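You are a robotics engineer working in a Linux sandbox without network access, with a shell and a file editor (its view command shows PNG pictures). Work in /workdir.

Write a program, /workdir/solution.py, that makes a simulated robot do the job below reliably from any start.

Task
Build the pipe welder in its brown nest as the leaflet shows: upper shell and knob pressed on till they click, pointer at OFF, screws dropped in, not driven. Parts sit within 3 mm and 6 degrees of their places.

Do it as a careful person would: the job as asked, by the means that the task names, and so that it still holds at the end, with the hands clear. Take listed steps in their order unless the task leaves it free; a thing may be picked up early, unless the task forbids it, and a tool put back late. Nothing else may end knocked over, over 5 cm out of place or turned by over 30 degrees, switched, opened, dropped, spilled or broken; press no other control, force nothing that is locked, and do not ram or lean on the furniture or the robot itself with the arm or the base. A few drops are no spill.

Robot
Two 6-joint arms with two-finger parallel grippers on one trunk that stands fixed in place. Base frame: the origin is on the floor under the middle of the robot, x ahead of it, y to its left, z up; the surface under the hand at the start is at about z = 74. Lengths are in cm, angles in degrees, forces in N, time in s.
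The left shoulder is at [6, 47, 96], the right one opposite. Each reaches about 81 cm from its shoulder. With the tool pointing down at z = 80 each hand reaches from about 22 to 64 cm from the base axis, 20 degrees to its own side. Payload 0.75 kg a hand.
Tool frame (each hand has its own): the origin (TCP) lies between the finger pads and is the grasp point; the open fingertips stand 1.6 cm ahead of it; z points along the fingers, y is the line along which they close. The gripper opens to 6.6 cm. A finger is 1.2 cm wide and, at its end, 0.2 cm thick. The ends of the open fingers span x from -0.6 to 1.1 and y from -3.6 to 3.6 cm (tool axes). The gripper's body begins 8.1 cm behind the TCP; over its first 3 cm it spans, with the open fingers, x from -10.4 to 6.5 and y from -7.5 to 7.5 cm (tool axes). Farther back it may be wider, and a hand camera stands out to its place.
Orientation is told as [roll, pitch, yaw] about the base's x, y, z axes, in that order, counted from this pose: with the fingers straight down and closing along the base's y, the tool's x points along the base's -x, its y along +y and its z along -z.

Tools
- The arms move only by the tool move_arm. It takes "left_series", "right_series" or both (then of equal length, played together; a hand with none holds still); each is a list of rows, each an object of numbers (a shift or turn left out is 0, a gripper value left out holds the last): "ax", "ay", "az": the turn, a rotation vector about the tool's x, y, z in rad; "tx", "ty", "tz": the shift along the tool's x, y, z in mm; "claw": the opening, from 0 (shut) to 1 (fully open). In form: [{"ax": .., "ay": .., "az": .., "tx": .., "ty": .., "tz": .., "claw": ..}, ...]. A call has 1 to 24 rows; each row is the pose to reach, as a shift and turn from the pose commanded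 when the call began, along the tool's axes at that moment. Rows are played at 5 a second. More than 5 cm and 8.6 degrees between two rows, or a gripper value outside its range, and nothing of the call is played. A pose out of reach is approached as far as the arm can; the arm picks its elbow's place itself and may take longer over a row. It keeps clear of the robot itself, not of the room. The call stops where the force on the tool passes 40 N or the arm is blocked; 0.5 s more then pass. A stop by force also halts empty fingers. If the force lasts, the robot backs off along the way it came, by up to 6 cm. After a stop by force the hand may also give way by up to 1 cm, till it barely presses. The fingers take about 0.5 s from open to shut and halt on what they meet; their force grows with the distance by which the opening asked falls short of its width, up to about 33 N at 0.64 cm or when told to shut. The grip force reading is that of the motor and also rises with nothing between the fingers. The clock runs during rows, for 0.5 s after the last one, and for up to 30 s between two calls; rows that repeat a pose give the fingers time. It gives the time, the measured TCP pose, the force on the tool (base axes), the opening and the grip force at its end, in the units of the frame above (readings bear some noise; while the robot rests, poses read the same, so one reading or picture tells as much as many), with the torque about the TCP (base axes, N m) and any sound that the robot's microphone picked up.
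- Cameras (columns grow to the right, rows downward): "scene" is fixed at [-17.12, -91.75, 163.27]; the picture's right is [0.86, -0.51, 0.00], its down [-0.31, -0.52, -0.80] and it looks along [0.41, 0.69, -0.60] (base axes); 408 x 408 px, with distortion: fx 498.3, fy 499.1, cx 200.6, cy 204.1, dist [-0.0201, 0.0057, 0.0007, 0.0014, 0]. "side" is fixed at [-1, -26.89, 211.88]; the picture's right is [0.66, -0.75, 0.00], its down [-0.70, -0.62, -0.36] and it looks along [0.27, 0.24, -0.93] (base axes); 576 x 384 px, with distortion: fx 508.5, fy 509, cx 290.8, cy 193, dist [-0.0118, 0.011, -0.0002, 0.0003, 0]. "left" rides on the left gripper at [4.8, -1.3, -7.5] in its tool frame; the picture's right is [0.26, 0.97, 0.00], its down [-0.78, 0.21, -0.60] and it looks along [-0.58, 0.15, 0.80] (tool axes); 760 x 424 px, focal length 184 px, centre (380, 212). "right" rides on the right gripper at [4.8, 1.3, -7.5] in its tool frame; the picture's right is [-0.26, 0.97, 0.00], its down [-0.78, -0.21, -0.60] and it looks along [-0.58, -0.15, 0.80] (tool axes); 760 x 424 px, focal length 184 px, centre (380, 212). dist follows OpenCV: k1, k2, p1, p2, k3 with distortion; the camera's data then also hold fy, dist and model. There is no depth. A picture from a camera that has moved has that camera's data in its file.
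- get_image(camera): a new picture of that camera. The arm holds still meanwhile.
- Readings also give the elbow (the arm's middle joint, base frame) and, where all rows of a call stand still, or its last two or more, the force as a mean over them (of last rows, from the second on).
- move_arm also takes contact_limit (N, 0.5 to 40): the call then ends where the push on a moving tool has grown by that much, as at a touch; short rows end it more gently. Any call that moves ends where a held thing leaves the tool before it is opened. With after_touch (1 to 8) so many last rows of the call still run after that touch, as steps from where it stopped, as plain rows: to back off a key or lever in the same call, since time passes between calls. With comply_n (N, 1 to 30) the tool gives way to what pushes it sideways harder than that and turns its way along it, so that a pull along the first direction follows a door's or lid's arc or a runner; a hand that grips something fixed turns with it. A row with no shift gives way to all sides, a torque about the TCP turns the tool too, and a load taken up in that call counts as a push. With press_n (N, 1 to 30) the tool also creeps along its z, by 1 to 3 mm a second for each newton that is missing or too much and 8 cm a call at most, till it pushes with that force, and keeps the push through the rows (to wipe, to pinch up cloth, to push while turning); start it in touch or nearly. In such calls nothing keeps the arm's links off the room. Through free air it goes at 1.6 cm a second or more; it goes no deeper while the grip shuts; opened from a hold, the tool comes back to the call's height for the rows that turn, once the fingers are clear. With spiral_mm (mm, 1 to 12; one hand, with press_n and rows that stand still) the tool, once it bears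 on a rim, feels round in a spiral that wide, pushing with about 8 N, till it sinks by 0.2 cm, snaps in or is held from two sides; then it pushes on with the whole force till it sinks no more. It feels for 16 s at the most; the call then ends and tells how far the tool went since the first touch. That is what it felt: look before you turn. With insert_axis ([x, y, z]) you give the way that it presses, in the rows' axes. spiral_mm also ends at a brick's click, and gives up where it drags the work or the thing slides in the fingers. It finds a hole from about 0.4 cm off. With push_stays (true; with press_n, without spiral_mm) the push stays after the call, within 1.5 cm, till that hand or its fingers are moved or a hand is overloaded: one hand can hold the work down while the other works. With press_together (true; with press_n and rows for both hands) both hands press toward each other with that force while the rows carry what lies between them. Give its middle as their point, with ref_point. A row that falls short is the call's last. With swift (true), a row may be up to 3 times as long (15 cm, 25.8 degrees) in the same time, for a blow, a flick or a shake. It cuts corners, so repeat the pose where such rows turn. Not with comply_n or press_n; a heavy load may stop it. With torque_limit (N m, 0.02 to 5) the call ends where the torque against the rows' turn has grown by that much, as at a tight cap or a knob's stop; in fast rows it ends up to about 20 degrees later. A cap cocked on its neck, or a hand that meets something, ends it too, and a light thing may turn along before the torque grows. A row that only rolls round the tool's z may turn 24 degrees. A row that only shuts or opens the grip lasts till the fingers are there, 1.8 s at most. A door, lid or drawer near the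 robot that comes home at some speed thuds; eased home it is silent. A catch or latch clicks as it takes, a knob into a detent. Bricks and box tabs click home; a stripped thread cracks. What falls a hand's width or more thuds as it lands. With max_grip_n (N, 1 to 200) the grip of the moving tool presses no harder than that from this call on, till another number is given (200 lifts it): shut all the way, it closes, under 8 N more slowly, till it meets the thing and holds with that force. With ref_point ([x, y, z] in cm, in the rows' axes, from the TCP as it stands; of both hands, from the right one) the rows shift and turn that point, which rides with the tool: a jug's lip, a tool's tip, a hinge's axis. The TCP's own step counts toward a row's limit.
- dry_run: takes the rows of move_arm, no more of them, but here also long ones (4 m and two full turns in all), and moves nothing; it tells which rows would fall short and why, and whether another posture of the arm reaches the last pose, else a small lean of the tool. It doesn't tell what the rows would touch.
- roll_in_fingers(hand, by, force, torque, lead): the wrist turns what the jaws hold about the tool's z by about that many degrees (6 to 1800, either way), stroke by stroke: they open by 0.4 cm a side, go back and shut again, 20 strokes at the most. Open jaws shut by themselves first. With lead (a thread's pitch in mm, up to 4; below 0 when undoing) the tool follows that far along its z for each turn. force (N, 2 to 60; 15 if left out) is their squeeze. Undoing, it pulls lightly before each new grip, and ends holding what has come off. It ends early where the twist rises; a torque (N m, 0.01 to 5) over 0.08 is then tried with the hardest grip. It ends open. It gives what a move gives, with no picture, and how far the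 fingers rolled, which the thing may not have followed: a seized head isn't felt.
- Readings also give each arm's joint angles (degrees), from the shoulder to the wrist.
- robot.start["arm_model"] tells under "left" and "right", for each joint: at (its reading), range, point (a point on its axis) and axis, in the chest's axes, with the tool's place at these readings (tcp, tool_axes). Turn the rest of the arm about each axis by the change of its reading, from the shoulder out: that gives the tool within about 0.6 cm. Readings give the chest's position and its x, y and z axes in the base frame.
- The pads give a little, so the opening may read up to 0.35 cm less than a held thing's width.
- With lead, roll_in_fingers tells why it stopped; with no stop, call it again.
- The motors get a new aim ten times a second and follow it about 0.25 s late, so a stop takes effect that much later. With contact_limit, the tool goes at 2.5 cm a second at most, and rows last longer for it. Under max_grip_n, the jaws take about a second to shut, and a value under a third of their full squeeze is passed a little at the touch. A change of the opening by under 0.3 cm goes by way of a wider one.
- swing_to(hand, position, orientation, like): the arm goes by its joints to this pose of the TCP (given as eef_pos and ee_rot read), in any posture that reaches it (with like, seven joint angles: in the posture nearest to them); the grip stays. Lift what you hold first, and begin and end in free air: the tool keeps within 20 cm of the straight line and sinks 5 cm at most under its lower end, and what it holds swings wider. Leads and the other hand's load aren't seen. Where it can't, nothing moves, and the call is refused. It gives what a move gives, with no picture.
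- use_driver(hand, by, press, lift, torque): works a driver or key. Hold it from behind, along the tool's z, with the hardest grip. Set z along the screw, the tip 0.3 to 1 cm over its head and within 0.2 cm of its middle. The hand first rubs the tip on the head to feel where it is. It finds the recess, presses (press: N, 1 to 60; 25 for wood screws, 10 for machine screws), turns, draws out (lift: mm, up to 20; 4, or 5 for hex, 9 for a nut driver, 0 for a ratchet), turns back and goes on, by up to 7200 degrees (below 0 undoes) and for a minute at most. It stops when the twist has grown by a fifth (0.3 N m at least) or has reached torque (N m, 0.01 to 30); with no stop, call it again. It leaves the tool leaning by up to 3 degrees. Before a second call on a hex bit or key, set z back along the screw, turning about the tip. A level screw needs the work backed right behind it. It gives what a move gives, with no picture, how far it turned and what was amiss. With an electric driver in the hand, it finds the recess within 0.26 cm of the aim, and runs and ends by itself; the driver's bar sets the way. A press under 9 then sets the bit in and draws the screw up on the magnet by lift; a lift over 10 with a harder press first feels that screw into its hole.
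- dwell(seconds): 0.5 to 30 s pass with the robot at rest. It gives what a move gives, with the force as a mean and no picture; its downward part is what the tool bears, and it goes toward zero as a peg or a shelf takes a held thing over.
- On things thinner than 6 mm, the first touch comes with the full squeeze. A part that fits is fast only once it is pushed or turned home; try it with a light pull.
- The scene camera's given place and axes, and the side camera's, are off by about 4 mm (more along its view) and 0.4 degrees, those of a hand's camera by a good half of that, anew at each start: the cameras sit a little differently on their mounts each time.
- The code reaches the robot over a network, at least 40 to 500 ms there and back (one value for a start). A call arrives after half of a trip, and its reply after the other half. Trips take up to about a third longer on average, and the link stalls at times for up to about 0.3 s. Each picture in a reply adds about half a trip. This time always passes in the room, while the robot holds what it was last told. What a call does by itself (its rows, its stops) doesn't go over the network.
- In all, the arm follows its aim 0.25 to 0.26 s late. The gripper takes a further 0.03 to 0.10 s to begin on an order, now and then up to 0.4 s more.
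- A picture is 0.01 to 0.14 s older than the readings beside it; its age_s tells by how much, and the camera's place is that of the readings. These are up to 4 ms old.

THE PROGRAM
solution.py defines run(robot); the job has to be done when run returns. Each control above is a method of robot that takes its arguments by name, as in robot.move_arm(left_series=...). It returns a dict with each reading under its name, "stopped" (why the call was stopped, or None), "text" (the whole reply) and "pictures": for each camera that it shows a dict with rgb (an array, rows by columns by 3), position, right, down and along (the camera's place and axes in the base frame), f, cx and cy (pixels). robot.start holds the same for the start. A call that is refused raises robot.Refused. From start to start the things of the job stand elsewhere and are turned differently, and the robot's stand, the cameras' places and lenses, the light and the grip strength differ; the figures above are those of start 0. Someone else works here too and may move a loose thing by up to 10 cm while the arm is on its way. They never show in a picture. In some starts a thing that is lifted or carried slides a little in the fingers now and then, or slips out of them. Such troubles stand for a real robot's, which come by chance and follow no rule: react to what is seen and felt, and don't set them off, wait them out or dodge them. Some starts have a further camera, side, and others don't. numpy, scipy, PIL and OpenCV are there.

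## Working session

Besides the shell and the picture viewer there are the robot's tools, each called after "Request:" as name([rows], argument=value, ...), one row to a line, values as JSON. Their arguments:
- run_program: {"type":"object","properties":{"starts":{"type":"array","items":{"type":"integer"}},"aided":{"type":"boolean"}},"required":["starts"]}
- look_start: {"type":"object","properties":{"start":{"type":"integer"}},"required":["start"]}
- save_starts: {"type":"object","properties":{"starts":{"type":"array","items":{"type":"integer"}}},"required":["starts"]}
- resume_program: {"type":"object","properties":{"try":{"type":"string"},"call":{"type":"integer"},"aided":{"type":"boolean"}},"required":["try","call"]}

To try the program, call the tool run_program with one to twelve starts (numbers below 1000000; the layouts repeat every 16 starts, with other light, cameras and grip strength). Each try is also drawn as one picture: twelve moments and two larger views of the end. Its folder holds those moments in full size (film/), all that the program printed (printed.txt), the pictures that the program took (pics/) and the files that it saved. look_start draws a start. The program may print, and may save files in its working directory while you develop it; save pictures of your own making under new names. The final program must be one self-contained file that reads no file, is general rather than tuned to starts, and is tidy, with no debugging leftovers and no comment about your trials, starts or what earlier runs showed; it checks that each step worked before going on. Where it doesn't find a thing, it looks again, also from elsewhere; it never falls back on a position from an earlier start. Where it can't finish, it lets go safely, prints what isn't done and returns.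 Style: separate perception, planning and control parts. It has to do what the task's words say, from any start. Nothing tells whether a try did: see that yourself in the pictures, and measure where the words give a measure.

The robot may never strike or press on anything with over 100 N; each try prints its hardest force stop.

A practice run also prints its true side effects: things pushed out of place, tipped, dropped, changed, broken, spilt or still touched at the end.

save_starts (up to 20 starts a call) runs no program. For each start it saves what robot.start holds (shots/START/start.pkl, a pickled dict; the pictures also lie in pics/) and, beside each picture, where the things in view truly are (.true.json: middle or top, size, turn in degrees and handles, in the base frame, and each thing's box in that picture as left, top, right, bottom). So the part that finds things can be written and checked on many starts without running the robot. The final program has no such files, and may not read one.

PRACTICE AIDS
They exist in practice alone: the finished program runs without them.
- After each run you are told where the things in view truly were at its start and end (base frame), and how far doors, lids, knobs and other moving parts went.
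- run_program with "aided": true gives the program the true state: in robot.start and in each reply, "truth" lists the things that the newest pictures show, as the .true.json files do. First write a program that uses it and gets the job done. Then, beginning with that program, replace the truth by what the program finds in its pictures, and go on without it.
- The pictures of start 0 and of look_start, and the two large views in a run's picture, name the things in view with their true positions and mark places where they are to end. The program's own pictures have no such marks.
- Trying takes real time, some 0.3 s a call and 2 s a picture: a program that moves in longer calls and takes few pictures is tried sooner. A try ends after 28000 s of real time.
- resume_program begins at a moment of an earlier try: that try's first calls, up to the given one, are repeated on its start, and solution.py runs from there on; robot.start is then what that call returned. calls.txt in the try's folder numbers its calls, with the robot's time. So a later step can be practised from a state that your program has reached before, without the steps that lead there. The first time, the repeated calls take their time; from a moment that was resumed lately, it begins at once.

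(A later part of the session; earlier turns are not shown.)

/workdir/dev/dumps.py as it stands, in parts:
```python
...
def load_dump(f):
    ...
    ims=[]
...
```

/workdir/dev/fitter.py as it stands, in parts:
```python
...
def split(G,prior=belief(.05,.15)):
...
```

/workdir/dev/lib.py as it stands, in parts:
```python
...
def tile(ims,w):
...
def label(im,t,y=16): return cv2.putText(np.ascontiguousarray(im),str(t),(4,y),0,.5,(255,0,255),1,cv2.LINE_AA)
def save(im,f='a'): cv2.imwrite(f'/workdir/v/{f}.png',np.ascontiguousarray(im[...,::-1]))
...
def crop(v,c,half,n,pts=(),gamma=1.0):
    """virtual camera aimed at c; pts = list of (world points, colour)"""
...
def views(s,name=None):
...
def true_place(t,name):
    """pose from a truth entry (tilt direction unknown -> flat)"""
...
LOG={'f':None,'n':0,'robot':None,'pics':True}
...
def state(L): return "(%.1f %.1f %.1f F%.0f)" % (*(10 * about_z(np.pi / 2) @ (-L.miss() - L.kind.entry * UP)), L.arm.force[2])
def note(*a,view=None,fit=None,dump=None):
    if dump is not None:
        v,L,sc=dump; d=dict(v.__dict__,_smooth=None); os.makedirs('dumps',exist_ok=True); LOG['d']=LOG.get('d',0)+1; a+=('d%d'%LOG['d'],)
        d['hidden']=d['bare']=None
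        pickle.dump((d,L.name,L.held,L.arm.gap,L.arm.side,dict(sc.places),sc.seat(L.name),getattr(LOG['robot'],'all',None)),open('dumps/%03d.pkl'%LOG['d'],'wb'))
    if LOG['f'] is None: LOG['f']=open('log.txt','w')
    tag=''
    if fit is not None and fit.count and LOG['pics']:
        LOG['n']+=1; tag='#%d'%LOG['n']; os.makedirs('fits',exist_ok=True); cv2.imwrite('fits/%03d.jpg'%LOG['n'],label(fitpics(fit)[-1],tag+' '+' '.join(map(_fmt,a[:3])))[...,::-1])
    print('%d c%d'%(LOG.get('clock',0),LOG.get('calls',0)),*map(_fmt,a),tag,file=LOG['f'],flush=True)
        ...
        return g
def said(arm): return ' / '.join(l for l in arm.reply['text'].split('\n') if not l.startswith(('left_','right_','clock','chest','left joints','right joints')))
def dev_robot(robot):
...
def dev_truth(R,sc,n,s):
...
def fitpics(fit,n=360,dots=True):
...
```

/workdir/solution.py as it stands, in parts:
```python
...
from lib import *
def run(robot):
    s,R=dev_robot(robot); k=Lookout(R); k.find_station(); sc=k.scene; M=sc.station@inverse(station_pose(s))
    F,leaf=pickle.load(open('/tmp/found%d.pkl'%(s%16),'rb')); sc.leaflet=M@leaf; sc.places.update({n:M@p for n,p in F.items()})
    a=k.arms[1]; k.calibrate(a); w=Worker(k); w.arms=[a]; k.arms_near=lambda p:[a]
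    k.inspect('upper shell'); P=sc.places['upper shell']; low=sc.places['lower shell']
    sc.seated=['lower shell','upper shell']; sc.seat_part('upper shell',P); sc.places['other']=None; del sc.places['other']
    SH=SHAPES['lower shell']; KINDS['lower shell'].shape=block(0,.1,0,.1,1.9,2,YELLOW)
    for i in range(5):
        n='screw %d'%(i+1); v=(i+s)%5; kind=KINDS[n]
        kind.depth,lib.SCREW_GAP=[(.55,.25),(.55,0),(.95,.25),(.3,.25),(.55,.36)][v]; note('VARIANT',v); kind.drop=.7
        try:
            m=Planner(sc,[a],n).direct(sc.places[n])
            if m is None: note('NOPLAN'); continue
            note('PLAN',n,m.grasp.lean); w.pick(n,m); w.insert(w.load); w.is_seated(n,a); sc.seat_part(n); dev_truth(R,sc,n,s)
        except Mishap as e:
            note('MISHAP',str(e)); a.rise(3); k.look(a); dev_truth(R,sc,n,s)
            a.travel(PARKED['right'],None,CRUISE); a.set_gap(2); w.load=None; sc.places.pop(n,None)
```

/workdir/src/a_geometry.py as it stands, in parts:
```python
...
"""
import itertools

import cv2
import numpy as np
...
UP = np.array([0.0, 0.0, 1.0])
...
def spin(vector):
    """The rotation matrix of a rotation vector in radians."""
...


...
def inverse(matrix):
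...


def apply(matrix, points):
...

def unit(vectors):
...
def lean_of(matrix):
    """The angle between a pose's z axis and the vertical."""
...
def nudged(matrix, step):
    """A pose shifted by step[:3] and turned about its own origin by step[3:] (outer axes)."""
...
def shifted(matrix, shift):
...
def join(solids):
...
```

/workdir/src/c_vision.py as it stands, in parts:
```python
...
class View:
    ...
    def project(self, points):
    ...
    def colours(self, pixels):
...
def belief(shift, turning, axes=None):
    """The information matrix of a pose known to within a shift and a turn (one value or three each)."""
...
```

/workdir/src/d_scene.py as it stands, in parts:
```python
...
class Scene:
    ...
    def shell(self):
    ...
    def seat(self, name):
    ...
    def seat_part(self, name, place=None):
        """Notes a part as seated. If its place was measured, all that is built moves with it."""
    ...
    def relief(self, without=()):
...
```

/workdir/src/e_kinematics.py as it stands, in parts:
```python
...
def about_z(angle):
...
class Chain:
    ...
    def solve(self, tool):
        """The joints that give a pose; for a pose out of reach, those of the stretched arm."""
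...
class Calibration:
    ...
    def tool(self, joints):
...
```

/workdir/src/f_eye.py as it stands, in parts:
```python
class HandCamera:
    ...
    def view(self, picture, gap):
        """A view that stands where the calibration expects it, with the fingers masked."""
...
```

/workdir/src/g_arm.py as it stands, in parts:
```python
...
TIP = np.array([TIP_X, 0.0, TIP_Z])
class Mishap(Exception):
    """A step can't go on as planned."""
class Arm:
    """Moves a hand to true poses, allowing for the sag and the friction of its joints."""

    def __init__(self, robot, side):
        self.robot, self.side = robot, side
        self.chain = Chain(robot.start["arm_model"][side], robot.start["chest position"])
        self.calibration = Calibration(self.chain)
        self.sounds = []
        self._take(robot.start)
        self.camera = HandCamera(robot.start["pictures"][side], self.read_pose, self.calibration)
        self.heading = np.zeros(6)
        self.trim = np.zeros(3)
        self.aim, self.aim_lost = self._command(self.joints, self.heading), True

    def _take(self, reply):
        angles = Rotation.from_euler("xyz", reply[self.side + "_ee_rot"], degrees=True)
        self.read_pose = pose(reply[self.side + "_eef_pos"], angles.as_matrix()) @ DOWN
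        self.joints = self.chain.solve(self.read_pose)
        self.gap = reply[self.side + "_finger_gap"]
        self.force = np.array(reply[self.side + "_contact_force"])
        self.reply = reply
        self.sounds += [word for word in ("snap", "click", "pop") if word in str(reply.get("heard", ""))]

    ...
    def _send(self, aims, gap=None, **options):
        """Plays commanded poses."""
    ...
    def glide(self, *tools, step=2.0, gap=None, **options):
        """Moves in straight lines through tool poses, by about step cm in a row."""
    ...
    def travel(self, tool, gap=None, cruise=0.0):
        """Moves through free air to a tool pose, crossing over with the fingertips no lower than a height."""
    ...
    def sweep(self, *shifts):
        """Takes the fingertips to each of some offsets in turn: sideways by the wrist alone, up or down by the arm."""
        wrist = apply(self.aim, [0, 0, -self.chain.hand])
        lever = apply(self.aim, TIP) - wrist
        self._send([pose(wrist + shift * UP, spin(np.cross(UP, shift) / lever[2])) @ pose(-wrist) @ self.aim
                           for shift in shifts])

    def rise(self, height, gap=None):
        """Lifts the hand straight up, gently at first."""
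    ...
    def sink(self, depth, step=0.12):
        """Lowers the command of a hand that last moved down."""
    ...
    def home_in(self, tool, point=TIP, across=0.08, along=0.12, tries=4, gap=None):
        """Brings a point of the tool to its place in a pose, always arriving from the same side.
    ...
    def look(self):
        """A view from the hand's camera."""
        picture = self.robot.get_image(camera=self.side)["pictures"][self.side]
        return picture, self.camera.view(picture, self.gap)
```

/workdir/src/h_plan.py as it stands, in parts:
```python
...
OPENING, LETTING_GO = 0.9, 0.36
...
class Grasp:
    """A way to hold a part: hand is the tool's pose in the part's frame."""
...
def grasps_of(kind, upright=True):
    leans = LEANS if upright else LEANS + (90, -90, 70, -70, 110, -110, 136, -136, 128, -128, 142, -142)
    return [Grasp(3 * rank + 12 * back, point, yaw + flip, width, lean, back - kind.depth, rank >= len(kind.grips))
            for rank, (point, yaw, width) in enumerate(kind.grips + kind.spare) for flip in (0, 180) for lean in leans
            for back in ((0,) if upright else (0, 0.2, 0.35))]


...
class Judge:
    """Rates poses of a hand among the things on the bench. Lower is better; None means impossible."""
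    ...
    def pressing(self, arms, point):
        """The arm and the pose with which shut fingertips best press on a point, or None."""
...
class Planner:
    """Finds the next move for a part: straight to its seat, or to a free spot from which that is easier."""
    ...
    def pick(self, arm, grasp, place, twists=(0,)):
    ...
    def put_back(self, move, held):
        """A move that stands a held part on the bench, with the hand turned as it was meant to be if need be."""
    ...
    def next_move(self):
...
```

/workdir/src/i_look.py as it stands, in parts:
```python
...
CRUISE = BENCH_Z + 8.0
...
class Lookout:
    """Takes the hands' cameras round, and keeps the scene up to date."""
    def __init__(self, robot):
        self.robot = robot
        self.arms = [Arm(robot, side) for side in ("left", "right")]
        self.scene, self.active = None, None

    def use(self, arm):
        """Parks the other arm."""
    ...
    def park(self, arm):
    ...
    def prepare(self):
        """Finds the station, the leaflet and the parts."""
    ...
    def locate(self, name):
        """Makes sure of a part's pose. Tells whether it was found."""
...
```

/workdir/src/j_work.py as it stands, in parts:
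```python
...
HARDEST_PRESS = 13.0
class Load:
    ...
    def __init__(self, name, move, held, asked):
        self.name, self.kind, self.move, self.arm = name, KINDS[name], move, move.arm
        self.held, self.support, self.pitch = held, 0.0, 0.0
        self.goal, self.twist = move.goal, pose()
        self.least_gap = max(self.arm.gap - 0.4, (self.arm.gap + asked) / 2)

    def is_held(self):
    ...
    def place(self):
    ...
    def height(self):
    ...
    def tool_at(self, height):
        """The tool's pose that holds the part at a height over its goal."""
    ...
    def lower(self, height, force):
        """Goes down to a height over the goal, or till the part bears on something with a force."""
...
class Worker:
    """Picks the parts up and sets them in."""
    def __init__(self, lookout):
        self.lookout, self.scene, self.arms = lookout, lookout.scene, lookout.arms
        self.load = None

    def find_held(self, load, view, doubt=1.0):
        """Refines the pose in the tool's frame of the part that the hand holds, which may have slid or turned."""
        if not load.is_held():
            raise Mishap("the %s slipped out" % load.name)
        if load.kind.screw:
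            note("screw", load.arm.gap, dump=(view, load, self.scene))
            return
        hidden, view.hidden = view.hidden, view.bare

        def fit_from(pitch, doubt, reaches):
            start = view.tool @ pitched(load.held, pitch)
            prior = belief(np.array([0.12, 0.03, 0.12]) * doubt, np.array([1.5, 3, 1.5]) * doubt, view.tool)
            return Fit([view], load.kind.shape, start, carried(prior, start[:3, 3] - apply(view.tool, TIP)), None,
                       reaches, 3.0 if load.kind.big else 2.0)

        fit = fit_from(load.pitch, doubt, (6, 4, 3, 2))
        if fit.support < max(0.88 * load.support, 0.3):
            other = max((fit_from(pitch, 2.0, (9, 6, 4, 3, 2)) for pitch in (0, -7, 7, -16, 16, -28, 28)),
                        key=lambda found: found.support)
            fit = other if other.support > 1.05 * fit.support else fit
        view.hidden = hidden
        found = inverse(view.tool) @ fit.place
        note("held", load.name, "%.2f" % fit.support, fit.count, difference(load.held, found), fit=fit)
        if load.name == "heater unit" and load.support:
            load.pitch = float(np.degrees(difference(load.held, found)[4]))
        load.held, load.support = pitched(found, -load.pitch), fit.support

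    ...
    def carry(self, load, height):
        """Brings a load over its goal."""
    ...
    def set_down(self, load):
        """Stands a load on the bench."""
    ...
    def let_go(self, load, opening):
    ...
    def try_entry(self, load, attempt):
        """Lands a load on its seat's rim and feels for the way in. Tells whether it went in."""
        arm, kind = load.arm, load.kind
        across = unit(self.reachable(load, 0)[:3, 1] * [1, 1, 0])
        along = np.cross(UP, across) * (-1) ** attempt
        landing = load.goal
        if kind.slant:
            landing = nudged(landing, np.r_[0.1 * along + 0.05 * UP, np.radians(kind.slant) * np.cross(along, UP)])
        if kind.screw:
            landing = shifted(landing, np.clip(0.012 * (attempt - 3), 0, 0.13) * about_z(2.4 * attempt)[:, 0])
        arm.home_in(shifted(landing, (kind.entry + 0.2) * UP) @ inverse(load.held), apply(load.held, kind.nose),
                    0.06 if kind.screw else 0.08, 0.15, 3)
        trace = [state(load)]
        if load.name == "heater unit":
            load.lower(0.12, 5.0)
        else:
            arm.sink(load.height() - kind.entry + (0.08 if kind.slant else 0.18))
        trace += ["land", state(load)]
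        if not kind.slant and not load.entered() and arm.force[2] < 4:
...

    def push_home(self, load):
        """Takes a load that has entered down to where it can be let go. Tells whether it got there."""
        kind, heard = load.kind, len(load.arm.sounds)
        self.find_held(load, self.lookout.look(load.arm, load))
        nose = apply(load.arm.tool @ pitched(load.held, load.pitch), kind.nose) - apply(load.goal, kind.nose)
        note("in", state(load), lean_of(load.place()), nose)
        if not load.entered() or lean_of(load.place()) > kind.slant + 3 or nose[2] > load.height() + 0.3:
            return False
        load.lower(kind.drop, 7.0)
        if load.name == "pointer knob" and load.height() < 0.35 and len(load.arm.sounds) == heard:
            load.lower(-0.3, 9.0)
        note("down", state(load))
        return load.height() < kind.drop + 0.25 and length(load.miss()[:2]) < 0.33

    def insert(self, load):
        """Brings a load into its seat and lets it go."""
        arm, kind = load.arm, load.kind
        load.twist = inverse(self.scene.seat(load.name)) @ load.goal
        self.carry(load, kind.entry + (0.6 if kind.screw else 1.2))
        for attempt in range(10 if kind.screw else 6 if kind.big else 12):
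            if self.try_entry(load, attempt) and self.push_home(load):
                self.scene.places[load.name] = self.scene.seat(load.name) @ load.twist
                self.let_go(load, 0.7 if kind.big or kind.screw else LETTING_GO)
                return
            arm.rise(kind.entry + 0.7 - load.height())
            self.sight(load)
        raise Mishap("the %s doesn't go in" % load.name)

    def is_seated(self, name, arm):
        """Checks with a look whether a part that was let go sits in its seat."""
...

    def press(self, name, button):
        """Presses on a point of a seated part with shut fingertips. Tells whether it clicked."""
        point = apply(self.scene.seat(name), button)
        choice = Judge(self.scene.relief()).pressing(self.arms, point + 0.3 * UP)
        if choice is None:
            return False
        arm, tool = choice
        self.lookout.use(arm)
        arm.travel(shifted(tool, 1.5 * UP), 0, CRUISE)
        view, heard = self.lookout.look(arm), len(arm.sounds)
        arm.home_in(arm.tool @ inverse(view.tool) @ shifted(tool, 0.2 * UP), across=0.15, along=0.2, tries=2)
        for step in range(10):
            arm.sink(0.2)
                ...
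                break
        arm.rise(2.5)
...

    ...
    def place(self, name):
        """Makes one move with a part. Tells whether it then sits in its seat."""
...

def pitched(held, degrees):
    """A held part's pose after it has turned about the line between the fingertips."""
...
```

View /workdir/v/a.png

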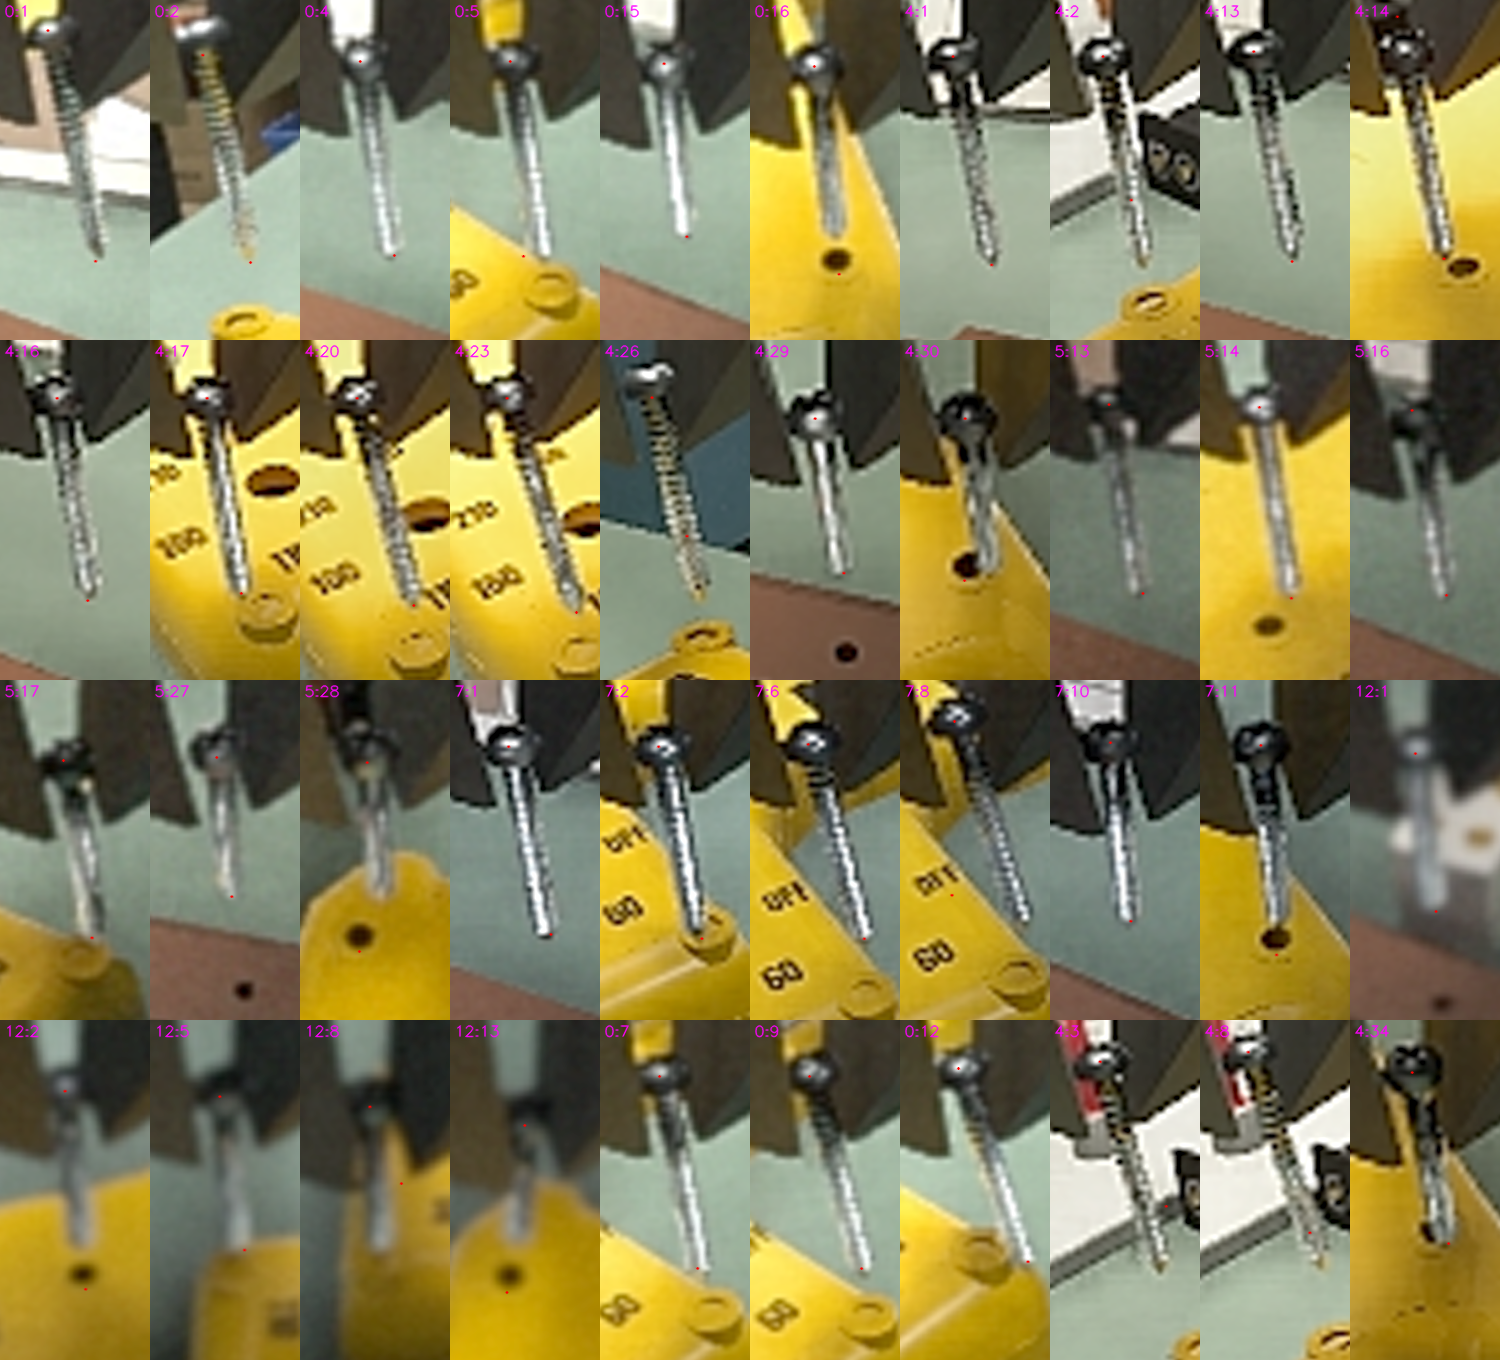

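```bash
cd /workdir; cat > src/dc_screw.py <<'E'


class ScrewSight:
    """A held screw in some pictures. It mirrors what is round it, so it is found by its shape alone, and by
    staying put in the pictures while the ground moves.

    head and end tell how far its head and the end of its shank lie from where they are expected,
    across the picture and up along the screw. place is its expected pose in the last view.
    """

    STEP = 0.025
    HEAD = np.array([0.0, 0.0, 2.56])

    def __init__(self, views, place, sunk=0.0):
        self.views, self.place = views, place
        ray = unit(apply(place, self.HEAD / 2) - views[-1].eye)
        across = unit(np.cross(place[:3, 2], ray))
        self.axes = np.array([across, np.cross(ray, across)])
        self.slant = float(place[:3, 2] @ self.axes[1])
        self.head, self.head_contrast = self._find_head()
        self.end, self.end_contrast = self._find_end(sunk)

    def _colours(self, point, offsets):
        pixels = self.views[-1].project(apply(self.place, point) + offsets @ self.axes)
        return np.array([view.colours(pixels) for view in self.views])

    def _find_head(self):
        """The head shows as a dark oval, with light above it and on both sides of the shank."""
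        size = np.array([0.29, 0.29 * np.sqrt(1 - self.slant ** 2) + 0.11 * self.slant])
        rim = np.array([about_z(np.radians(angle))[:2, 0] * size for angle in (70, 90, 110, 230, 310)])
        rises = np.arange(-0.3, 0.31, self.STEP)
        shifts = np.c_[0 * rises, rises][:, None]
        inside, outside = (np.log(self._colours(self.HEAD, shifts + rim + grow * unit(rim)).mean(3) + 25)
                           for grow in (-0.07, 0.07))
        scores = np.clip(outside - inside, -0.6, 0.6).mean((0, 2)) - 2 * rises ** 2
        return shifts[scores.argmax(), 0], float(scores.max())

    def _find_end(self, sunk):
        """The shank shows as a band that is unlike what lies to either side of it."""
        span = (self.HEAD[2] - sunk) * self.slant + self.head[1]
        rises, sides = np.arange(span - 0.6, -1.0, -self.STEP), np.arange(-0.7, 0.71, self.STEP)
        middles = np.stack(np.broadcast_arrays(sides[:, None] * (1 - rises / span), rises), -1)
        left, *inner, right = (self._colours(sunk * UP, middles + [side, 0]) for side in (-0.23, -0.09, 0, 0.09, 0.23))
        between = right - left
        shares = np.clip(np.sum((inner - left) * between, -1) / (np.sum(between ** 2, -1) + 1), 0, 1)
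        unlike = np.linalg.norm(inner - left - shares[..., None] * between, axis=-1)
        band = np.sqrt(unlike / (np.linalg.norm(left + right, axis=-1) / 2 + 40)).mean(0).min(0)
        level = np.maximum(0.16, 0.62 * np.percentile(band[:, rises > 0], 40, axis=1).max())
        sums = np.cumsum(np.tanh(2.5 * (band / level - 1)) + 0.3 * (band / level - 1), 1) * self.STEP
        scores = sums - 0.4 * (rises - self.head[1]) ** 2 - 0.2 * sides[:, None] ** 2
        side, end = np.unravel_index(scores.argmax(), scores.shape)
        return middles[side, end], float(band[side, max(end - 12, 0):end + 1].mean() - band[side, end:end + 12].mean())

    def pose(self, doubt, closing):
        """The screw's likeliest pose, if its tip may have swung by so much since it was last measured."""
        pivot = apply(self.place, self.HEAD)
        information = belief(0.06, np.degrees(doubt / self.HEAD[2])) + np.outer(*[np.r_[closing, 0, 0, 0] / 0.02] * 2)
        pull = np.zeros(6)
        for point, offset, noise in ((self.HEAD, self.head, 0.012 / np.clip(self.head_contrast, 0.01, 0.3)),
                                     (np.zeros(3), self.end, 0.004 / np.clip(self.end_contrast, 0.01, 0.12))):
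            rows = np.c_[self.axes, np.cross(apply(self.place, point) - pivot, self.axes)] / noise
            information, pull = information + rows.T @ rows, pull + rows.T @ offset / noise
        return nudged(self.place @ pose(self.HEAD), np.linalg.solve(information, pull)) @ pose(-self.HEAD)
E
cat > dev/t_screw.py <<'E'
import sys; sys.path.insert(0,'/workdir/dev')
from dumps import *
ims=[]
for a in sys.argv[1:]:
    s,*ks=a.split(':'); L=[load_dump('/workdir/runs/023_start%s/dumps/%03d.pkl'%(s,int(k))) for k in ks]; v,name,held,gap,side,places,seat,tr=L[-1]
    P=v.tool@held; S=ScrewSight([l[0] for l in L],P); Q=S.pose(.2,v.tool[:3,1])
    t=min((x for x in tr if x['name']=='shell screw'),key=lambda x:-x['centre'][2]); u=[x for x in tr if x['name']=='upper shell']
    e=''
    if u:
        U=true_place(u[0],'upper shell'); c=apply(places['upper shell']@inverse(U),t['centre']); B=np.array([S.axes[0],np.cross(UP,S.axes[0]),UP])
        e='prior err %s  fit err %s tilt true %d fit %.0f'%((B@(apply(P,[0,0,1.36])-c)*10).round(1),(B@(apply(Q,[0,0,1.36])-c)*10).round(1),t['tilt'],lean_of(Q))
    print(a,'head %.2f (%.2f) end %.2f %.2f (%.2f)'%(S.head[1],S.head_contrast,*S.end,S.end_contrast),e)
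    pts=[([apply(P,S.HEAD)+S.head@S.axes,P[:3,3]+S.end@S.axes],(255,0,0))]
    im=crop(v,apply(P,[0,0,1.1]),1.8,340,pts,.8)[:,95:245]; ims.append(label(im,a))
save(tile(ims,10))
E
python dev/t_screw.py 0:1:2 0:4:5 0:15:16 4:1:2 4:13:14 4:16:17 4:25:26 4:29:30 5:13:14 5:16:17 5:27:28 7:1:2 7:10:11 12:1:2 12:4:5 12:7:8 12:12:13 4:20:21 4:23 7:6 7:8 0:7 0:9 0:12 4:3 4:8 4:34 7:9 4:24 4:22
```

```text
0:1:2 head -0.20 (0.19) end -0.10 0.04 (0.22) prior err [ 0.2 -1.3 -0.6]  fit err [-0.3 -2.3 -1. ] tilt true 3 fit 6
0:4:5 head -0.10 (0.35) end -0.05 -0.13 (0.21) prior err [ 0.5 -1.4  0.6]  fit err [ 0.2 -0.5  0.1] tilt true 3 fit 2
0:15:16 head -0.05 (0.30) end -0.07 0.06 (0.36) prior err [-0.  -0.7  0.2]  fit err [-0.4 -1.  -0. ] tilt true 1 fit 3
4:1:2 head -0.17 (0.43) end 0.05 -0.04 (0.19) prior err [-0.7  0.9  1.8]  fit err [-0.5  0.6  0.8] tilt true 3 fit 3
4:13:14 head -0.05 (0.21) end 0.00 -0.03 (0.24) prior err [ 0.1  0.9 -0.1]  fit err [ 0.   1.  -0.3] tilt true 0 fit 1
4:16:17 head -0.05 (0.25) end 0.03 -0.12 (0.23) prior err [ 0.6 -0.5 -0.2]  fit err [ 0.7  0.4 -0.5] tilt true 5 fit 3
4:25:26 head -0.22 (0.29) end -0.10 0.03 (0.27) prior err [ 0.4  1.5 -0.2]  fit err [-0.1  0.1 -1.2] tilt true 3 fit 8
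4:29:30 head -0.02 (0.41) end -0.15 -0.02 (0.28) prior err [ 0.7 -1.2 -0.4]  fit err [ 0.  -1.  -0.5] tilt true 3 fit 3
5:13:14 head -0.15 (0.20) end 0.00 -0.14 (0.18) 
5:16:17 head -0.10 (0.23) end -0.08 -0.17 (0.25) prior err [ 0.8 -1.7  0.8]  fit err [ 0.4 -0.6  0.3] tilt true 2 fit 4
5:27:28 head -0.05 (0.23) end -0.02 0.14 (0.23) prior err [ 0.9  0.5 -0.4]  fit err [ 0.8 -0.3 -0.5] tilt true 3 fit 4
7:1:2 head -0.15 (0.30) end -0.13 -0.13 (0.33) 
7:10:11 head -0.05 (0.44) end 0.02 0.04 (0.34) prior err [-0.3 -1.1  0.3]  fit err [-0.2 -1.3  0.1] tilt true 2 fit 2
12:1:2 head -0.10 (0.29) end 0.00 0.05 (0.28) prior err [-0.7 -0.9 -0.9]  fit err [-0.8 -1.2 -1.3] tilt true 3 fit 3
12:4:5 head 0.03 (0.32) end -0.13 -0.05 (0.34) prior err [ 0.1 -1.5 -2.5]  fit err [-0.5 -1.3 -2.3] tilt true 3 fit 4
12:7:8 head -0.10 (0.29) end -0.05 0.05 (0.16) prior err [-0.6 -1.1 -0.6]  fit err [-0.8 -1.3 -1. ] tilt true 1 fit 3
12:12:13 head -0.10 (0.27) end 0.11 -0.12 (0.31) prior err [-0.5 -0.4 -0.1]  fit err [-0.   0.5 -0.5] tilt true 2 fit 3
4:20:21 head -0.05 (0.29) end -0.30 -0.15 (0.28) prior err [ 2.  -2.  -0.3]  fit err [ 0.6 -1.  -0.6] tilt true 14 fit 7
4:23 head -0.05 (0.26) end -0.40 -0.30 (0.29) prior err [ 2.  -3.  -1.1]  fit err [ 0.1 -0.8 -1.3] tilt true 17 fit 11
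7:6 head -0.12 (0.34) end -0.23 -0.26 (0.14) 
7:8 head 0.10 (0.25) end -0.51 -0.98 (-0.07) 
0:7 head -0.05 (0.31) end -0.13 -0.06 (0.17) prior err [ 0.9 -0.9 -0.6]  fit err [ 0.3 -0.5 -0.8] tilt true 5 fit 2
0:9 head -0.05 (0.32) end -0.30 -0.18 (0.11) prior err [ 1.3 -1.1 -0.2]  fit err [-0.1  0.1 -0.4] tilt true 8 fit 8
0:12 head 0.03 (0.21) end -0.46 -0.16 (0.13) prior err [ 2.  -0.8 -0.8]  fit err [-0.1  0.4 -0.6] tilt true 11 fit 11
4:3 head -0.02 (0.41) end -0.20 0.03 (0.25) prior err [ 1.3  0.7 -0.4]  fit err [ 0.4  0.3 -0.4] tilt true 5 fit 4
4:8 head 0.08 (0.47) end -0.35 0.03 (0.17) prior err [ 1.7  0.6 -1. ]  fit err [ 0.2  0.6 -0.5] tilt true 7 fit 7
4:34 head 0.23 (0.27) end -0.17 0.05 (0.41) prior err [ 1.2 -1.4 -4.7]  fit err [ 0.5 -2.  -3.8] tilt true 7 fit 5
7:9 head 0.13 (0.40) end -0.38 -0.18 (0.15) 
4:24 head -0.02 (0.27) end -0.42 -0.40 (0.42) prior err [ 1.2 -3.  -0.3]  fit err [-0.8 -0.2 -0.3] tilt true 18 fit 15
4:22 head -0.02 (0.37) end -0.31 -0.27 (0.32) prior err [ 1.8 -2.5 -0.4]  fit err [ 0.3 -0.5 -0.5] tilt true 14 fit 10
```

View /workdir/v/a.png

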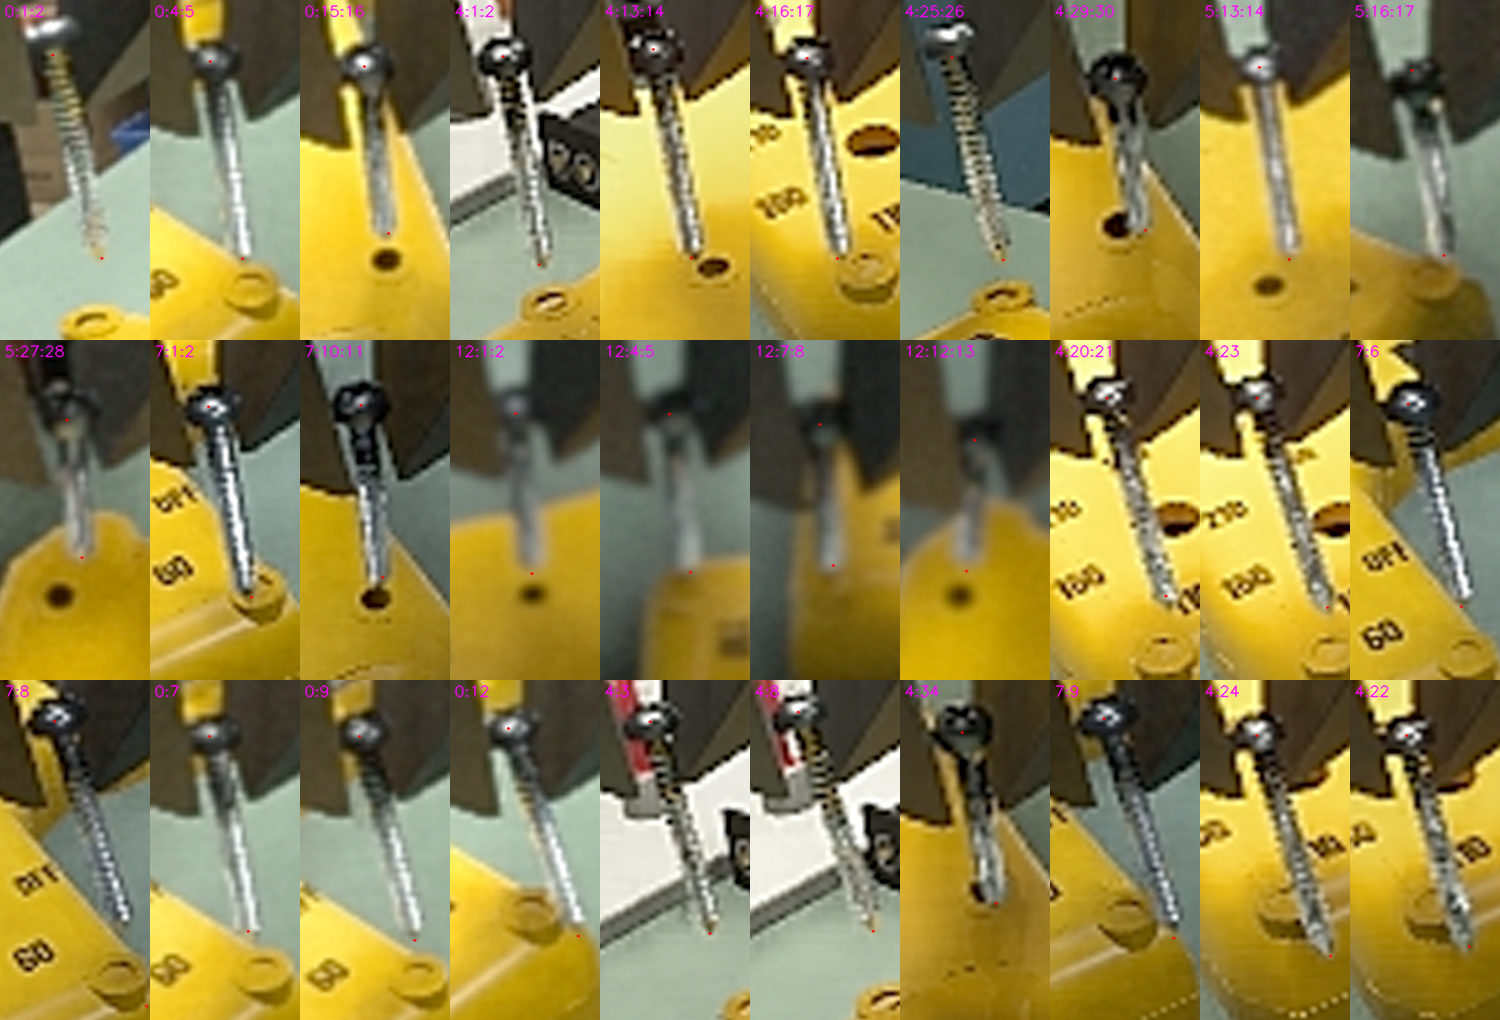

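```bash
cd /workdir; df -h /workdir /tmp | cat; du -sh runs; ls runs/023_start0 runs/023_start0/pics | head -30; head -20 runs/023_start0/calls.txt | cut -c1-200; cat dev/replay.py; tail -30 runs/018_start8/printed.txt | cut -c1-200; ls runs/018_start8
```

```text
Filesystem      Size  Used Avail Use% Mounted on
/dev/vda        252G  5.6G   76G   7% /
/dev/vda        252G  5.6G   76G   7% /
1.8G	runs
runs/023_start0:
calls.txt
dumps
film
film.png
fits
log.txt
pics
printed.txt
solution.py

runs/023_start0/pics:
000_left.json
000_left.png
000_right.json
000_right.png
000_scene.json
000_scene.png
000_side.json
000_side.png
006_right.json
006_right.png
009_right.json
009_right.png
011_right.json
011_right.png
014_right.json
014_right.png
017_right.json
017_right.png
1 1.3 s swing_to
2 4.2 s move_arm
3 5.1 s swing_to
4 7.8 s move_arm
5 8.0 s get_image
6 11.7 s move_arm
7 11.9 s get_image
8 16.4 s move_arm
9 16.6 s get_image
10 19.6 s move_arm
11 19.8 s get_image
12 24.8 s move_arm
13 25.0 s get_image
14 29.1 s move_arm
15 29.3 s get_image
16 35.9 s move_arm
17 36.1 s get_image
18 38.2 s move_arm
19 40.1 s move_arm
20 42.0 s move_arm
from lib import *
def loadpic(f):
    p=json.load(open(f[:-4]+'.json')); p['rgb']=cv2.imread(f)[...,::-1].copy(); return p
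if __name__=='__main__':
    run='../runs/020_start8'; s=8; sc=true_scene(s); names=list(KINDS)
    for n in names[:14]: sc.places[n]=sc.seat(n); sc.seated.append(n)
    a=Arm(FakeRobot(s),'right'); fs=sorted(glob.glob(run+'/pics/*_right.png'))
    print(a.camera.learn_mount(loadpic(fs[0]),6.6)); out={}
    for f,g in zip(fs[1:5],(6.6,4,2.5,1.5)): a.camera.learn_mount(loadpic(f),g)
    for i,f in enumerate(fs[1:]):
        k=int(os.path.basename(f)[:3])
        if 600<k<740: continue
        v=a.camera.view(loadpic(f),[6.6,4,2.5,1.5][i] if i<4 else 2.5); v.cover(fingers(.4).moved(v.tool),2)
        fit=a.camera.locate(v,STATION,sc.station,join([BENCH_TOP.moved(sc.station)]+sc.solids())); print(k,'%.2f'%fit.support,end='; '); v._smooth=None; out[k]=v.__dict__
    pickle.dump(out,open('/tmp/v020.pkl','wb'))
calls.txt
film
film.png
fits
log.txt
pics
printed.txt
solution.py
```

```bash
cd /workdir; python - <<'E'
import re
def sub(f,a,b,n=1):
    s=open('src/'+f).read(); assert s.count(a)>=1,(f,a); open('src/'+f,'w').write(s.replace(a,b) if n==0 else s.replace(a,b,n))
sub('g_arm.py','''    def __init__(self, robot, side):
        self.robot, self.side = robot, side''','''    def __init__(self, robot, side, sounds):
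        self.robot, self.side, self.sounds = robot, side, sounds''')
sub('g_arm.py','''        self.sounds = []
        self._take(robot.start)''','''        self._take(robot.start)''')
sub('g_arm.py','''        self.sounds += [word for word in ("snap", "click", "pop") if word in str(reply.get("heard", ""))]''',
'''        self.sounds += re.findall("snap|pop", str(reply.get("heard", "")))''')
sub('g_arm.py','''        self._send([pose(wrist + shift * UP, spin(np.cross(UP, shift) / lever[2])) @ pose(-wrist) @ self.aim
                           for shift in shifts])''','''        self._send([pose(wrist + shift * UP, spin(np.cross(UP, shift) / lever[2])) @ pose(-wrist) @ self.aim
                    for shift in shifts])''')
sub('g_arm.py','''        picture = self.robot.get_image(camera=self.side)["pictures"][self.side]
''','''        reply = self.robot.get_image(camera=self.side)
        self.sounds += re.findall("snap|pop", str(reply.get("heard", "")))
        picture = reply["pictures"][self.side]
''')
sub('a_geometry.py','import itertools\n','import itertools\nimport re\n')
sub('i_look.py','''        self.robot = robot
        self.arms = [Arm(robot, side) for side in ("left", "right")]''','''        self.robot, self.sounds = robot, []
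        self.arms = [Arm(robot, side, self.sounds) for side in ("left", "right")]''')
sub('h_plan.py','''    return [Grasp(3 * rank''','''    if kind.screw and upright:
        leans = [lean for lean in leans if lean >= 0]
    return [Grasp(3 * rank''')
sub('j_work.py','''        self.goal, self.twist = move.goal, pose()
''','''        self.goal, self.twist, self.views = move.goal, pose(), []
''')
sub('j_work.py','''        if load.kind.screw:
            note("screw", load.arm.gap, dump=(view, load, self.scene))
            return
''','''        if load.kind.screw:
            load.views = load.views[-1:] + [view]
            if len(load.views) == 2:
                sight = ScrewSight(load.views, view.tool @ load.held)
                load.held = inverse(view.tool) @ sight.pose(0.2, view.tool[:3, 1])
                note("screw", load.arm.gap, sight.head, sight.head_contrast, sight.end, sight.end_contrast, lean_of(load.place()), screw=sight)
            return
''')
sub('j_work.py','''            landing = shifted(landing, np.clip(0.012 * (attempt - 3), 0, 0.13) * about_z(2.4 * attempt)[:, 0])
''','''            landing = shifted(landing, along * min(0.06 * (attempt // 2 % 4), 0.15))
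''')
sub('j_work.py','''        kind, heard = load.kind, len(load.arm.sounds)
        self.find_held(load, self.lookout.look(load.arm, load))
''','''        kind, heard = load.kind, len(load.arm.sounds)
        if kind.screw:
            load.lower(kind.entry - 0.5, 5.0)
            if not self.is_in_hole(load):
                return False
        else:
            self.find_held(load, self.lookout.look(load.arm, load))
''')
sub('j_work.py','''    def push_home(self, load):''','''    def is_in_hole(self, load):
        """Checks with a look that a screw goes down its hole, and not past the shell."""
        view, kind = self.lookout.look(load.arm, load), load.kind
        place, hole = view.tool @ load.held, apply(self.scene.seat(load.name), kind.entry * UP)
        sunk = hole[2] - place[2, 3]
        sight = ScrewSight([view], place, sunk)
        across, along = sight.end + sight.axes @ (apply(place, sunk * UP) - hole)
        note("hole", across, along, sight.end_contrast, state(load), screw=sight)
        return abs(across) < 0.3 and along > -0.5

    def push_home(self, load):''')
sub('j_work.py','''        self.carry(load, kind.entry + (0.6 if kind.screw else 1.2))
        for attempt in range(10 if kind.screw else 6 if kind.big else 12):''','''        self.carry(load, kind.entry + 1.2)
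        for attempt in range(24 if kind.screw else 6 if kind.big else 12):''')
sub('j_work.py','''            arm.rise(kind.entry + 0.7 - load.height())
''','''            arm.rise(kind.entry + 0.7 - load.height())
            if kind.screw:
                load.views = [self.lookout.look(arm, load)]
                arm.rise(1.0)
''')
s=open('src/j_work.py').read()
i=s.index('    def press(self'); j=s.index('def pitched')
s=s[:i]+'''    def catches(self):
        """How many catches hold, going by the sounds."""
        return self.lookout.sounds.count("snap") - self.lookout.sounds.count("pop")

    def press(self, name, button):
        """Presses on a point of a seated part with shut fingertips, till it clicks or the press is hard."""
        point = apply(self.scene.seat(name), button)
        choice = Judge(self.scene.relief()).pressing(self.arms, point + 0.3 * UP)
        if choice is None:
            return
        arm, tool = choice
        self.lookout.use(arm)
        arm.travel(shifted(tool, 1.5 * UP), 0, CRUISE)
        view, before = self.lookout.look(arm), self.catches()
        arm.home_in(arm.tool @ inverse(view.tool) @ shifted(tool, 0.2 * UP), across=0.15, along=0.2, tries=2)
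        for step in range(10):
            arm.sink(0.2)
            note("press", apply(arm.tool, TIP) - point, arm.force, arm.sounds)
            if arm.force[2] > HARDEST_PRESS or self.catches() != before:
                break
        arm.rise(2.5)

    def latch(self):
        """Presses the seated parts that have a catch until each has clicked. Tells whether they all hold."""
        names = [name for name in self.scene.seated if KINDS[name].buttons]
        for name in names[::-1]:
            for button in KINDS[name].buttons:
                if self.catches() < len(names):
                    self.press(name, button)
        return self.catches() >= len(names)

    def recover(self):
        """Gets the hand clear after a mishap, and stands what it still holds on the bench."""
        load, arm = self.load, self.lookout.active
        if load is not None:
            self.scene.places[load.name] = load.place()
        arm.rise(max(1.0, CRUISE - 1 - apply(arm.tool, TIP)[2]))
        if load is not None and load.is_held():
            load.move = Planner(self.scene, [arm], load.name).put_back(load.move, load.held)
            load.goal = load.move.goal
            arm.travel(load.tool_at(2.0), None, CRUISE + 2)
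            arm.glide(load.tool_at(0.6), step=0.6)
            load.lower(-0.1, 5.0)
            self.scene.places[load.name] = load.place()
            self.let_go(load, OPENING)
        self.load, self.upset = None, False

    def place(self, name):
        """Makes one move with a part. Tells whether it then sits in its seat."""
        move = Planner(self.scene, self.arms, name).next_move()
        if move is None:
            raise Mishap("no hand can take the %s as it lies" % name)
        note("PLAN", name, move.arm.side, move.grasp.width, move.grasp.lean, move.twist, move.to_seat, move.cost)
        self.pick(name, move)
        if not move.to_seat:
            self.set_down(self.load)
            return False
        self.insert(self.load)
        return self.is_seated(name, move.arm)

    def install(self, name):
        """Does one part's step of the leaflet. Tells whether that worked."""
        for attempt in range(9):
            note("ATTEMPT", name, attempt, snapshot=(self, name))
            try:
                if self.upset:
                    self.recover()
                if name not in self.scene.seated:
                    if not self.lookout.locate(name):
                        return False
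                    if not self.place(name):
                        continue
                    self.scene.seat_part(name)
                if self.latch():
                    return True
                if KINDS[name].buttons:
                    self.scene.seated.remove(name)
            except Mishap as mishap:
                note("MISHAP", str(mishap))
                self.upset = True
        return False

    def withdraw(self):
        """Lets go of what is held and takes both hands away."""
        for attempt in range(4):
            try:
                if self.upset:
                    self.recover()
                for arm in self.arms:
                    self.lookout.park(arm)
                return
            except Mishap:
                self.upset = True


'''+s[j:]
s=s.replace('''lookout.scene, lookout.arms
        self.load = None''','''lookout.scene, lookout.arms
        self.load, self.upset = None, False''')
open('src/j_work.py','w').write(s)
open('src/k_run.py','w').write('''

def run(robot):
    lookout = Lookout(robot)
    try:
        lookout.prepare()
    except Mishap as mishap:
        print("Nothing is built:", mishap)
        return
    worker, steps = Worker(lookout), list(KINDS)
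    while steps and worker.install(steps[0]):
        steps.pop(0)
    worker.withdraw()
    print("Not done: " + ", ".join(steps) if steps else "The pipe welder is built.")
''')
s=open('dev/lib.py').read()
i=s.index('def note('); j=s.index('def said(')
s=s[:i]+'''class _P(pickle.Pickler):
    def persistent_id(s,o): return 'robot' if isinstance(o,(Spy,Replay)) else None
class _U(pickle.Unpickler):
    def persistent_load(s,p): return s.robot
def load_snapshot(f,robot):
    u=_U(open(f,'rb')); u.robot=robot; return u.load()
def note(*a,view=None,fit=None,screw=None,snapshot=None):
    if LOG['f'] is None: LOG['f']=open('log.txt','w')
    tag=''; im=None
    if snapshot is not None and LOG.get('record'):
        os.makedirs('snaps',exist_ok=True); _P(open('snaps/%04d.pkl'%LOG.get('calls',0),'wb')).dump(snapshot)
    if fit is not None and fit.count and LOG['pics']: im=fitpics(fit)[-1]
    if screw is not None and LOG['pics']:
        S=screw; im=crop(S.views[-1],apply(S.place,[0,0,1.1]),2.0,360,[([apply(S.place,S.HEAD)+S.head@S.axes,S.place[:3,3]+S.end@S.axes],(255,0,0))],.8)
    if im is not None:
        LOG['n']+=1; tag='#%d'%LOG['n']; os.makedirs('fits',exist_ok=True); cv2.imwrite('fits/%03d.jpg'%LOG['n'],label(im,tag+' '+' '.join(map(_fmt,a[:3])))[...,::-1])
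    print('%d c%d'%(LOG.get('clock',0),LOG.get('calls',0)),*map(_fmt,a),tag,file=LOG['f'],flush=True)
class Spy:
    """robot wrapper that keeps the clock and the truth, and records the replies"""
    def __init__(s,r): s.r=r; s.start=r.start; s.Refused=r.Refused; s.truth={}; s.all=[]; s.rec=open('replies.pkl','wb'); pickle.dump(('start',{},dict(r.start)),s.rec); LOG['record']=True
    def __getattr__(s,k):
        f=getattr(s.r,k)
        def g(*a,**kw):
            try: o=f(*a,**kw)
            except s.Refused as e:
                note('REFUSED',k,str(e)[:200]); pickle.dump((k,kw,None),s.rec); raise
            pickle.dump((k,kw,dict(o)),s.rec); s.rec.flush(); digest(s,o)
            return o
        return g
def digest(s,o):
    LOG['calls']=LOG.get('calls',0)+1; LOG['clock']=o.get('clock',LOG.get('clock',0))
    if o.get('truth'):
        t=o['truth']; s.all=t['things'] if isinstance(t,dict) else t; s.truth={x['name']:x for x in s.all}
    if o.get('stopped'): note('STOPPED',o['stopped'][:110])
    if o.get('heard'): note('SOUND',o['heard'])
def replies(run):
    f=open('/workdir/runs/%s/replies.pkl'%run,'rb')
    while True:
        try: yield pickle.load(f)
        except (EOFError,pickle.UnpicklingError): return
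class Replay:
    """plays a run's recorded replies from a call on"""
    class Refused(Exception): pass
    def __init__(s,run,call=0):
        s.it=replies(run); s.start=next(s.it)[2]; s.truth={}; s.all=[]; n=0
        while n<call: n+=next(s.it)[2] is not None
        LOG['calls']=call
    def __getattr__(s,k):
        if k.startswith('_'): raise AttributeError(k)
        def g(*a,**kw):
            kk,_,o=next(s.it)
            if kk!=k: raise SystemExit('replay diverged at %d: %s for %s'%(LOG['calls'],k,kk))
            if o is None: raise s.Refused()
            digest(s,o); return o
        return g
def restore(run,call):
    R=Replay(run,call); w,name=load_snapshot('/workdir/runs/%s/snaps/%04d.pkl'%(run,call),R); return R,w,name
'''+s[j:]
open('dev/lib.py','w').write(s)
E
cat > dev/sol_full.py <<'E'
import sys; sys.path.insert(0,'/workdir/dev')
import lib, traceback
from lib import *
def run(robot):
    s,R=dev_robot(robot); k=Lookout(R); k.prepare(); w=Worker(k); bad=[]
    for n in KINDS:
        try: ok=w.install(n)
        except Exception:
            note('CRASH',traceback.format_exc()); ok=False; w.upset=True
        dev_truth(R,k.scene,n,s); note('STEP',n,ok,'cpu',time.process_time())
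        if not ok:
            bad.append(n)
            if n=='lower shell' or len(bad)>2: break
    w.withdraw(); print('bad',bad)
E
cp dev/sol_full.py solution.py; sed -i 's/Arm(FakeRobot(s),\([^)]*\))/Arm(FakeRobot(s),\1,[])/' dev/t_plan.py; cat dev/t_plan.py; grep -h SOUND runs/018_start*/log.txt runs/019*/log.txt runs/020*/log.txt | cut -c1-200 | head
```

```text
from lib import *
LOOSE=[n for n,k in KINDS.items() if k.home is None]
for s in map(int,sys.argv[1:]):
    V,st,M=survey_of(s); sc=true_scene(s); R=FakeRobot(s); arms=[Arm(R,h) for h in('left','right')]; o=[]
    f='/tmp/found%d.pkl'%s
    if not os.path.exists(f):
        s2=Scene(st); s2.leaflet=find_leaflet(V,st); F=Stock(s2,V,LOOSE).take(LOOSE); pickle.dump(({n:inverse(M)@x.place for n,x in F.items()},inverse(M)@s2.leaflet),open(f,'wb'))
    F,sc.leaflet=pickle.load(open(f,'rb')); T=truth(s)
    for n in LOOSE:
        if n not in F: o.append(n+' NOTFOUND'); continue
        if abs(lean_of(F[n])-T[n]['tilt'])<20: sc.places[n]=F[n]
        else: o.append('(%s side wrong)'%n[:4])
    for n in KINDS:
        w=''; t0=time.time()
        for k in range(4):
            m=Planner(sc,arms,n).next_move()
            if m is None: w+='NONE'; break
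            w+='%s%d/%d%s%s'%(m.arm.side[0],m.grasp.lean,m.cost,'t%d'%m.twist if m.twist else '','' if m.to_seat else '>'); sc.places[n]=m.goal
            if m.to_seat: break
        sc.places[n]=sc.seat(n); sc.seated.append(n); dt=time.time()-t0
        o.append((n[:3] if n[:3]!='scr' else '')+':'+w+('(%ds)'%dt if dt>5 else ''))
    print(s,*o,flush=True)
1011 c139 SOUND heard: snap ['stopped', 'text', 'clock', 'chest position', 'chest axes', 'heard', 'truth', 'pictures'] 
1046 c165 SOUND heard: snap ['stopped', 'text', 'clock', 'chest position', 'chest axes', 'heard', 'truth', 'pictures'] 
1065 c179 SOUND heard: pop ['stopped', 'text', 'clock', 'chest position', 'chest axes', 'heard', 'truth', 'pictures'] 
1152 c238 SOUND heard: snap ['stopped', 'text', 'clock', 'chest position', 'chest axes', 'heard', 'truth', 'pictures'] grep: runs/019*/log.txt: No such file or directory
```

```bash
cd /workdir/dev; (python t_plan.py 0 1 2 3 4 5 6 7 > /tmp/p1.txt 2>&1 &  python t_plan.py 8 9 10 11 12 13 14 15 > /tmp/p2.txt 2>&1; wait); cat /tmp/p1.txt /tmp/p2.txt
```

```text
Traceback (most recent call last):
  File "/workdir/dev/t_plan.py", line 4, in <module>
    V,st,M=survey_of(s); sc=true_scene(s); R=FakeRobot(s); arms=[Arm(R,h) for h in('left','right')]; o=[]
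                                                                 ~~~^^^^^
TypeError: Arm.__init__() missing 1 required positional argument: 'sounds'
Traceback (most recent call last):
  File "/workdir/dev/t_plan.py", line 4, in <module>
    V,st,M=survey_of(s); sc=true_scene(s); R=FakeRobot(s); arms=[Arm(R,h) for h in('left','right')]; o=[]
                                                                 ~~~^^^^^
TypeError: Arm.__init__() missing 1 required positional argument: 'sounds'
```

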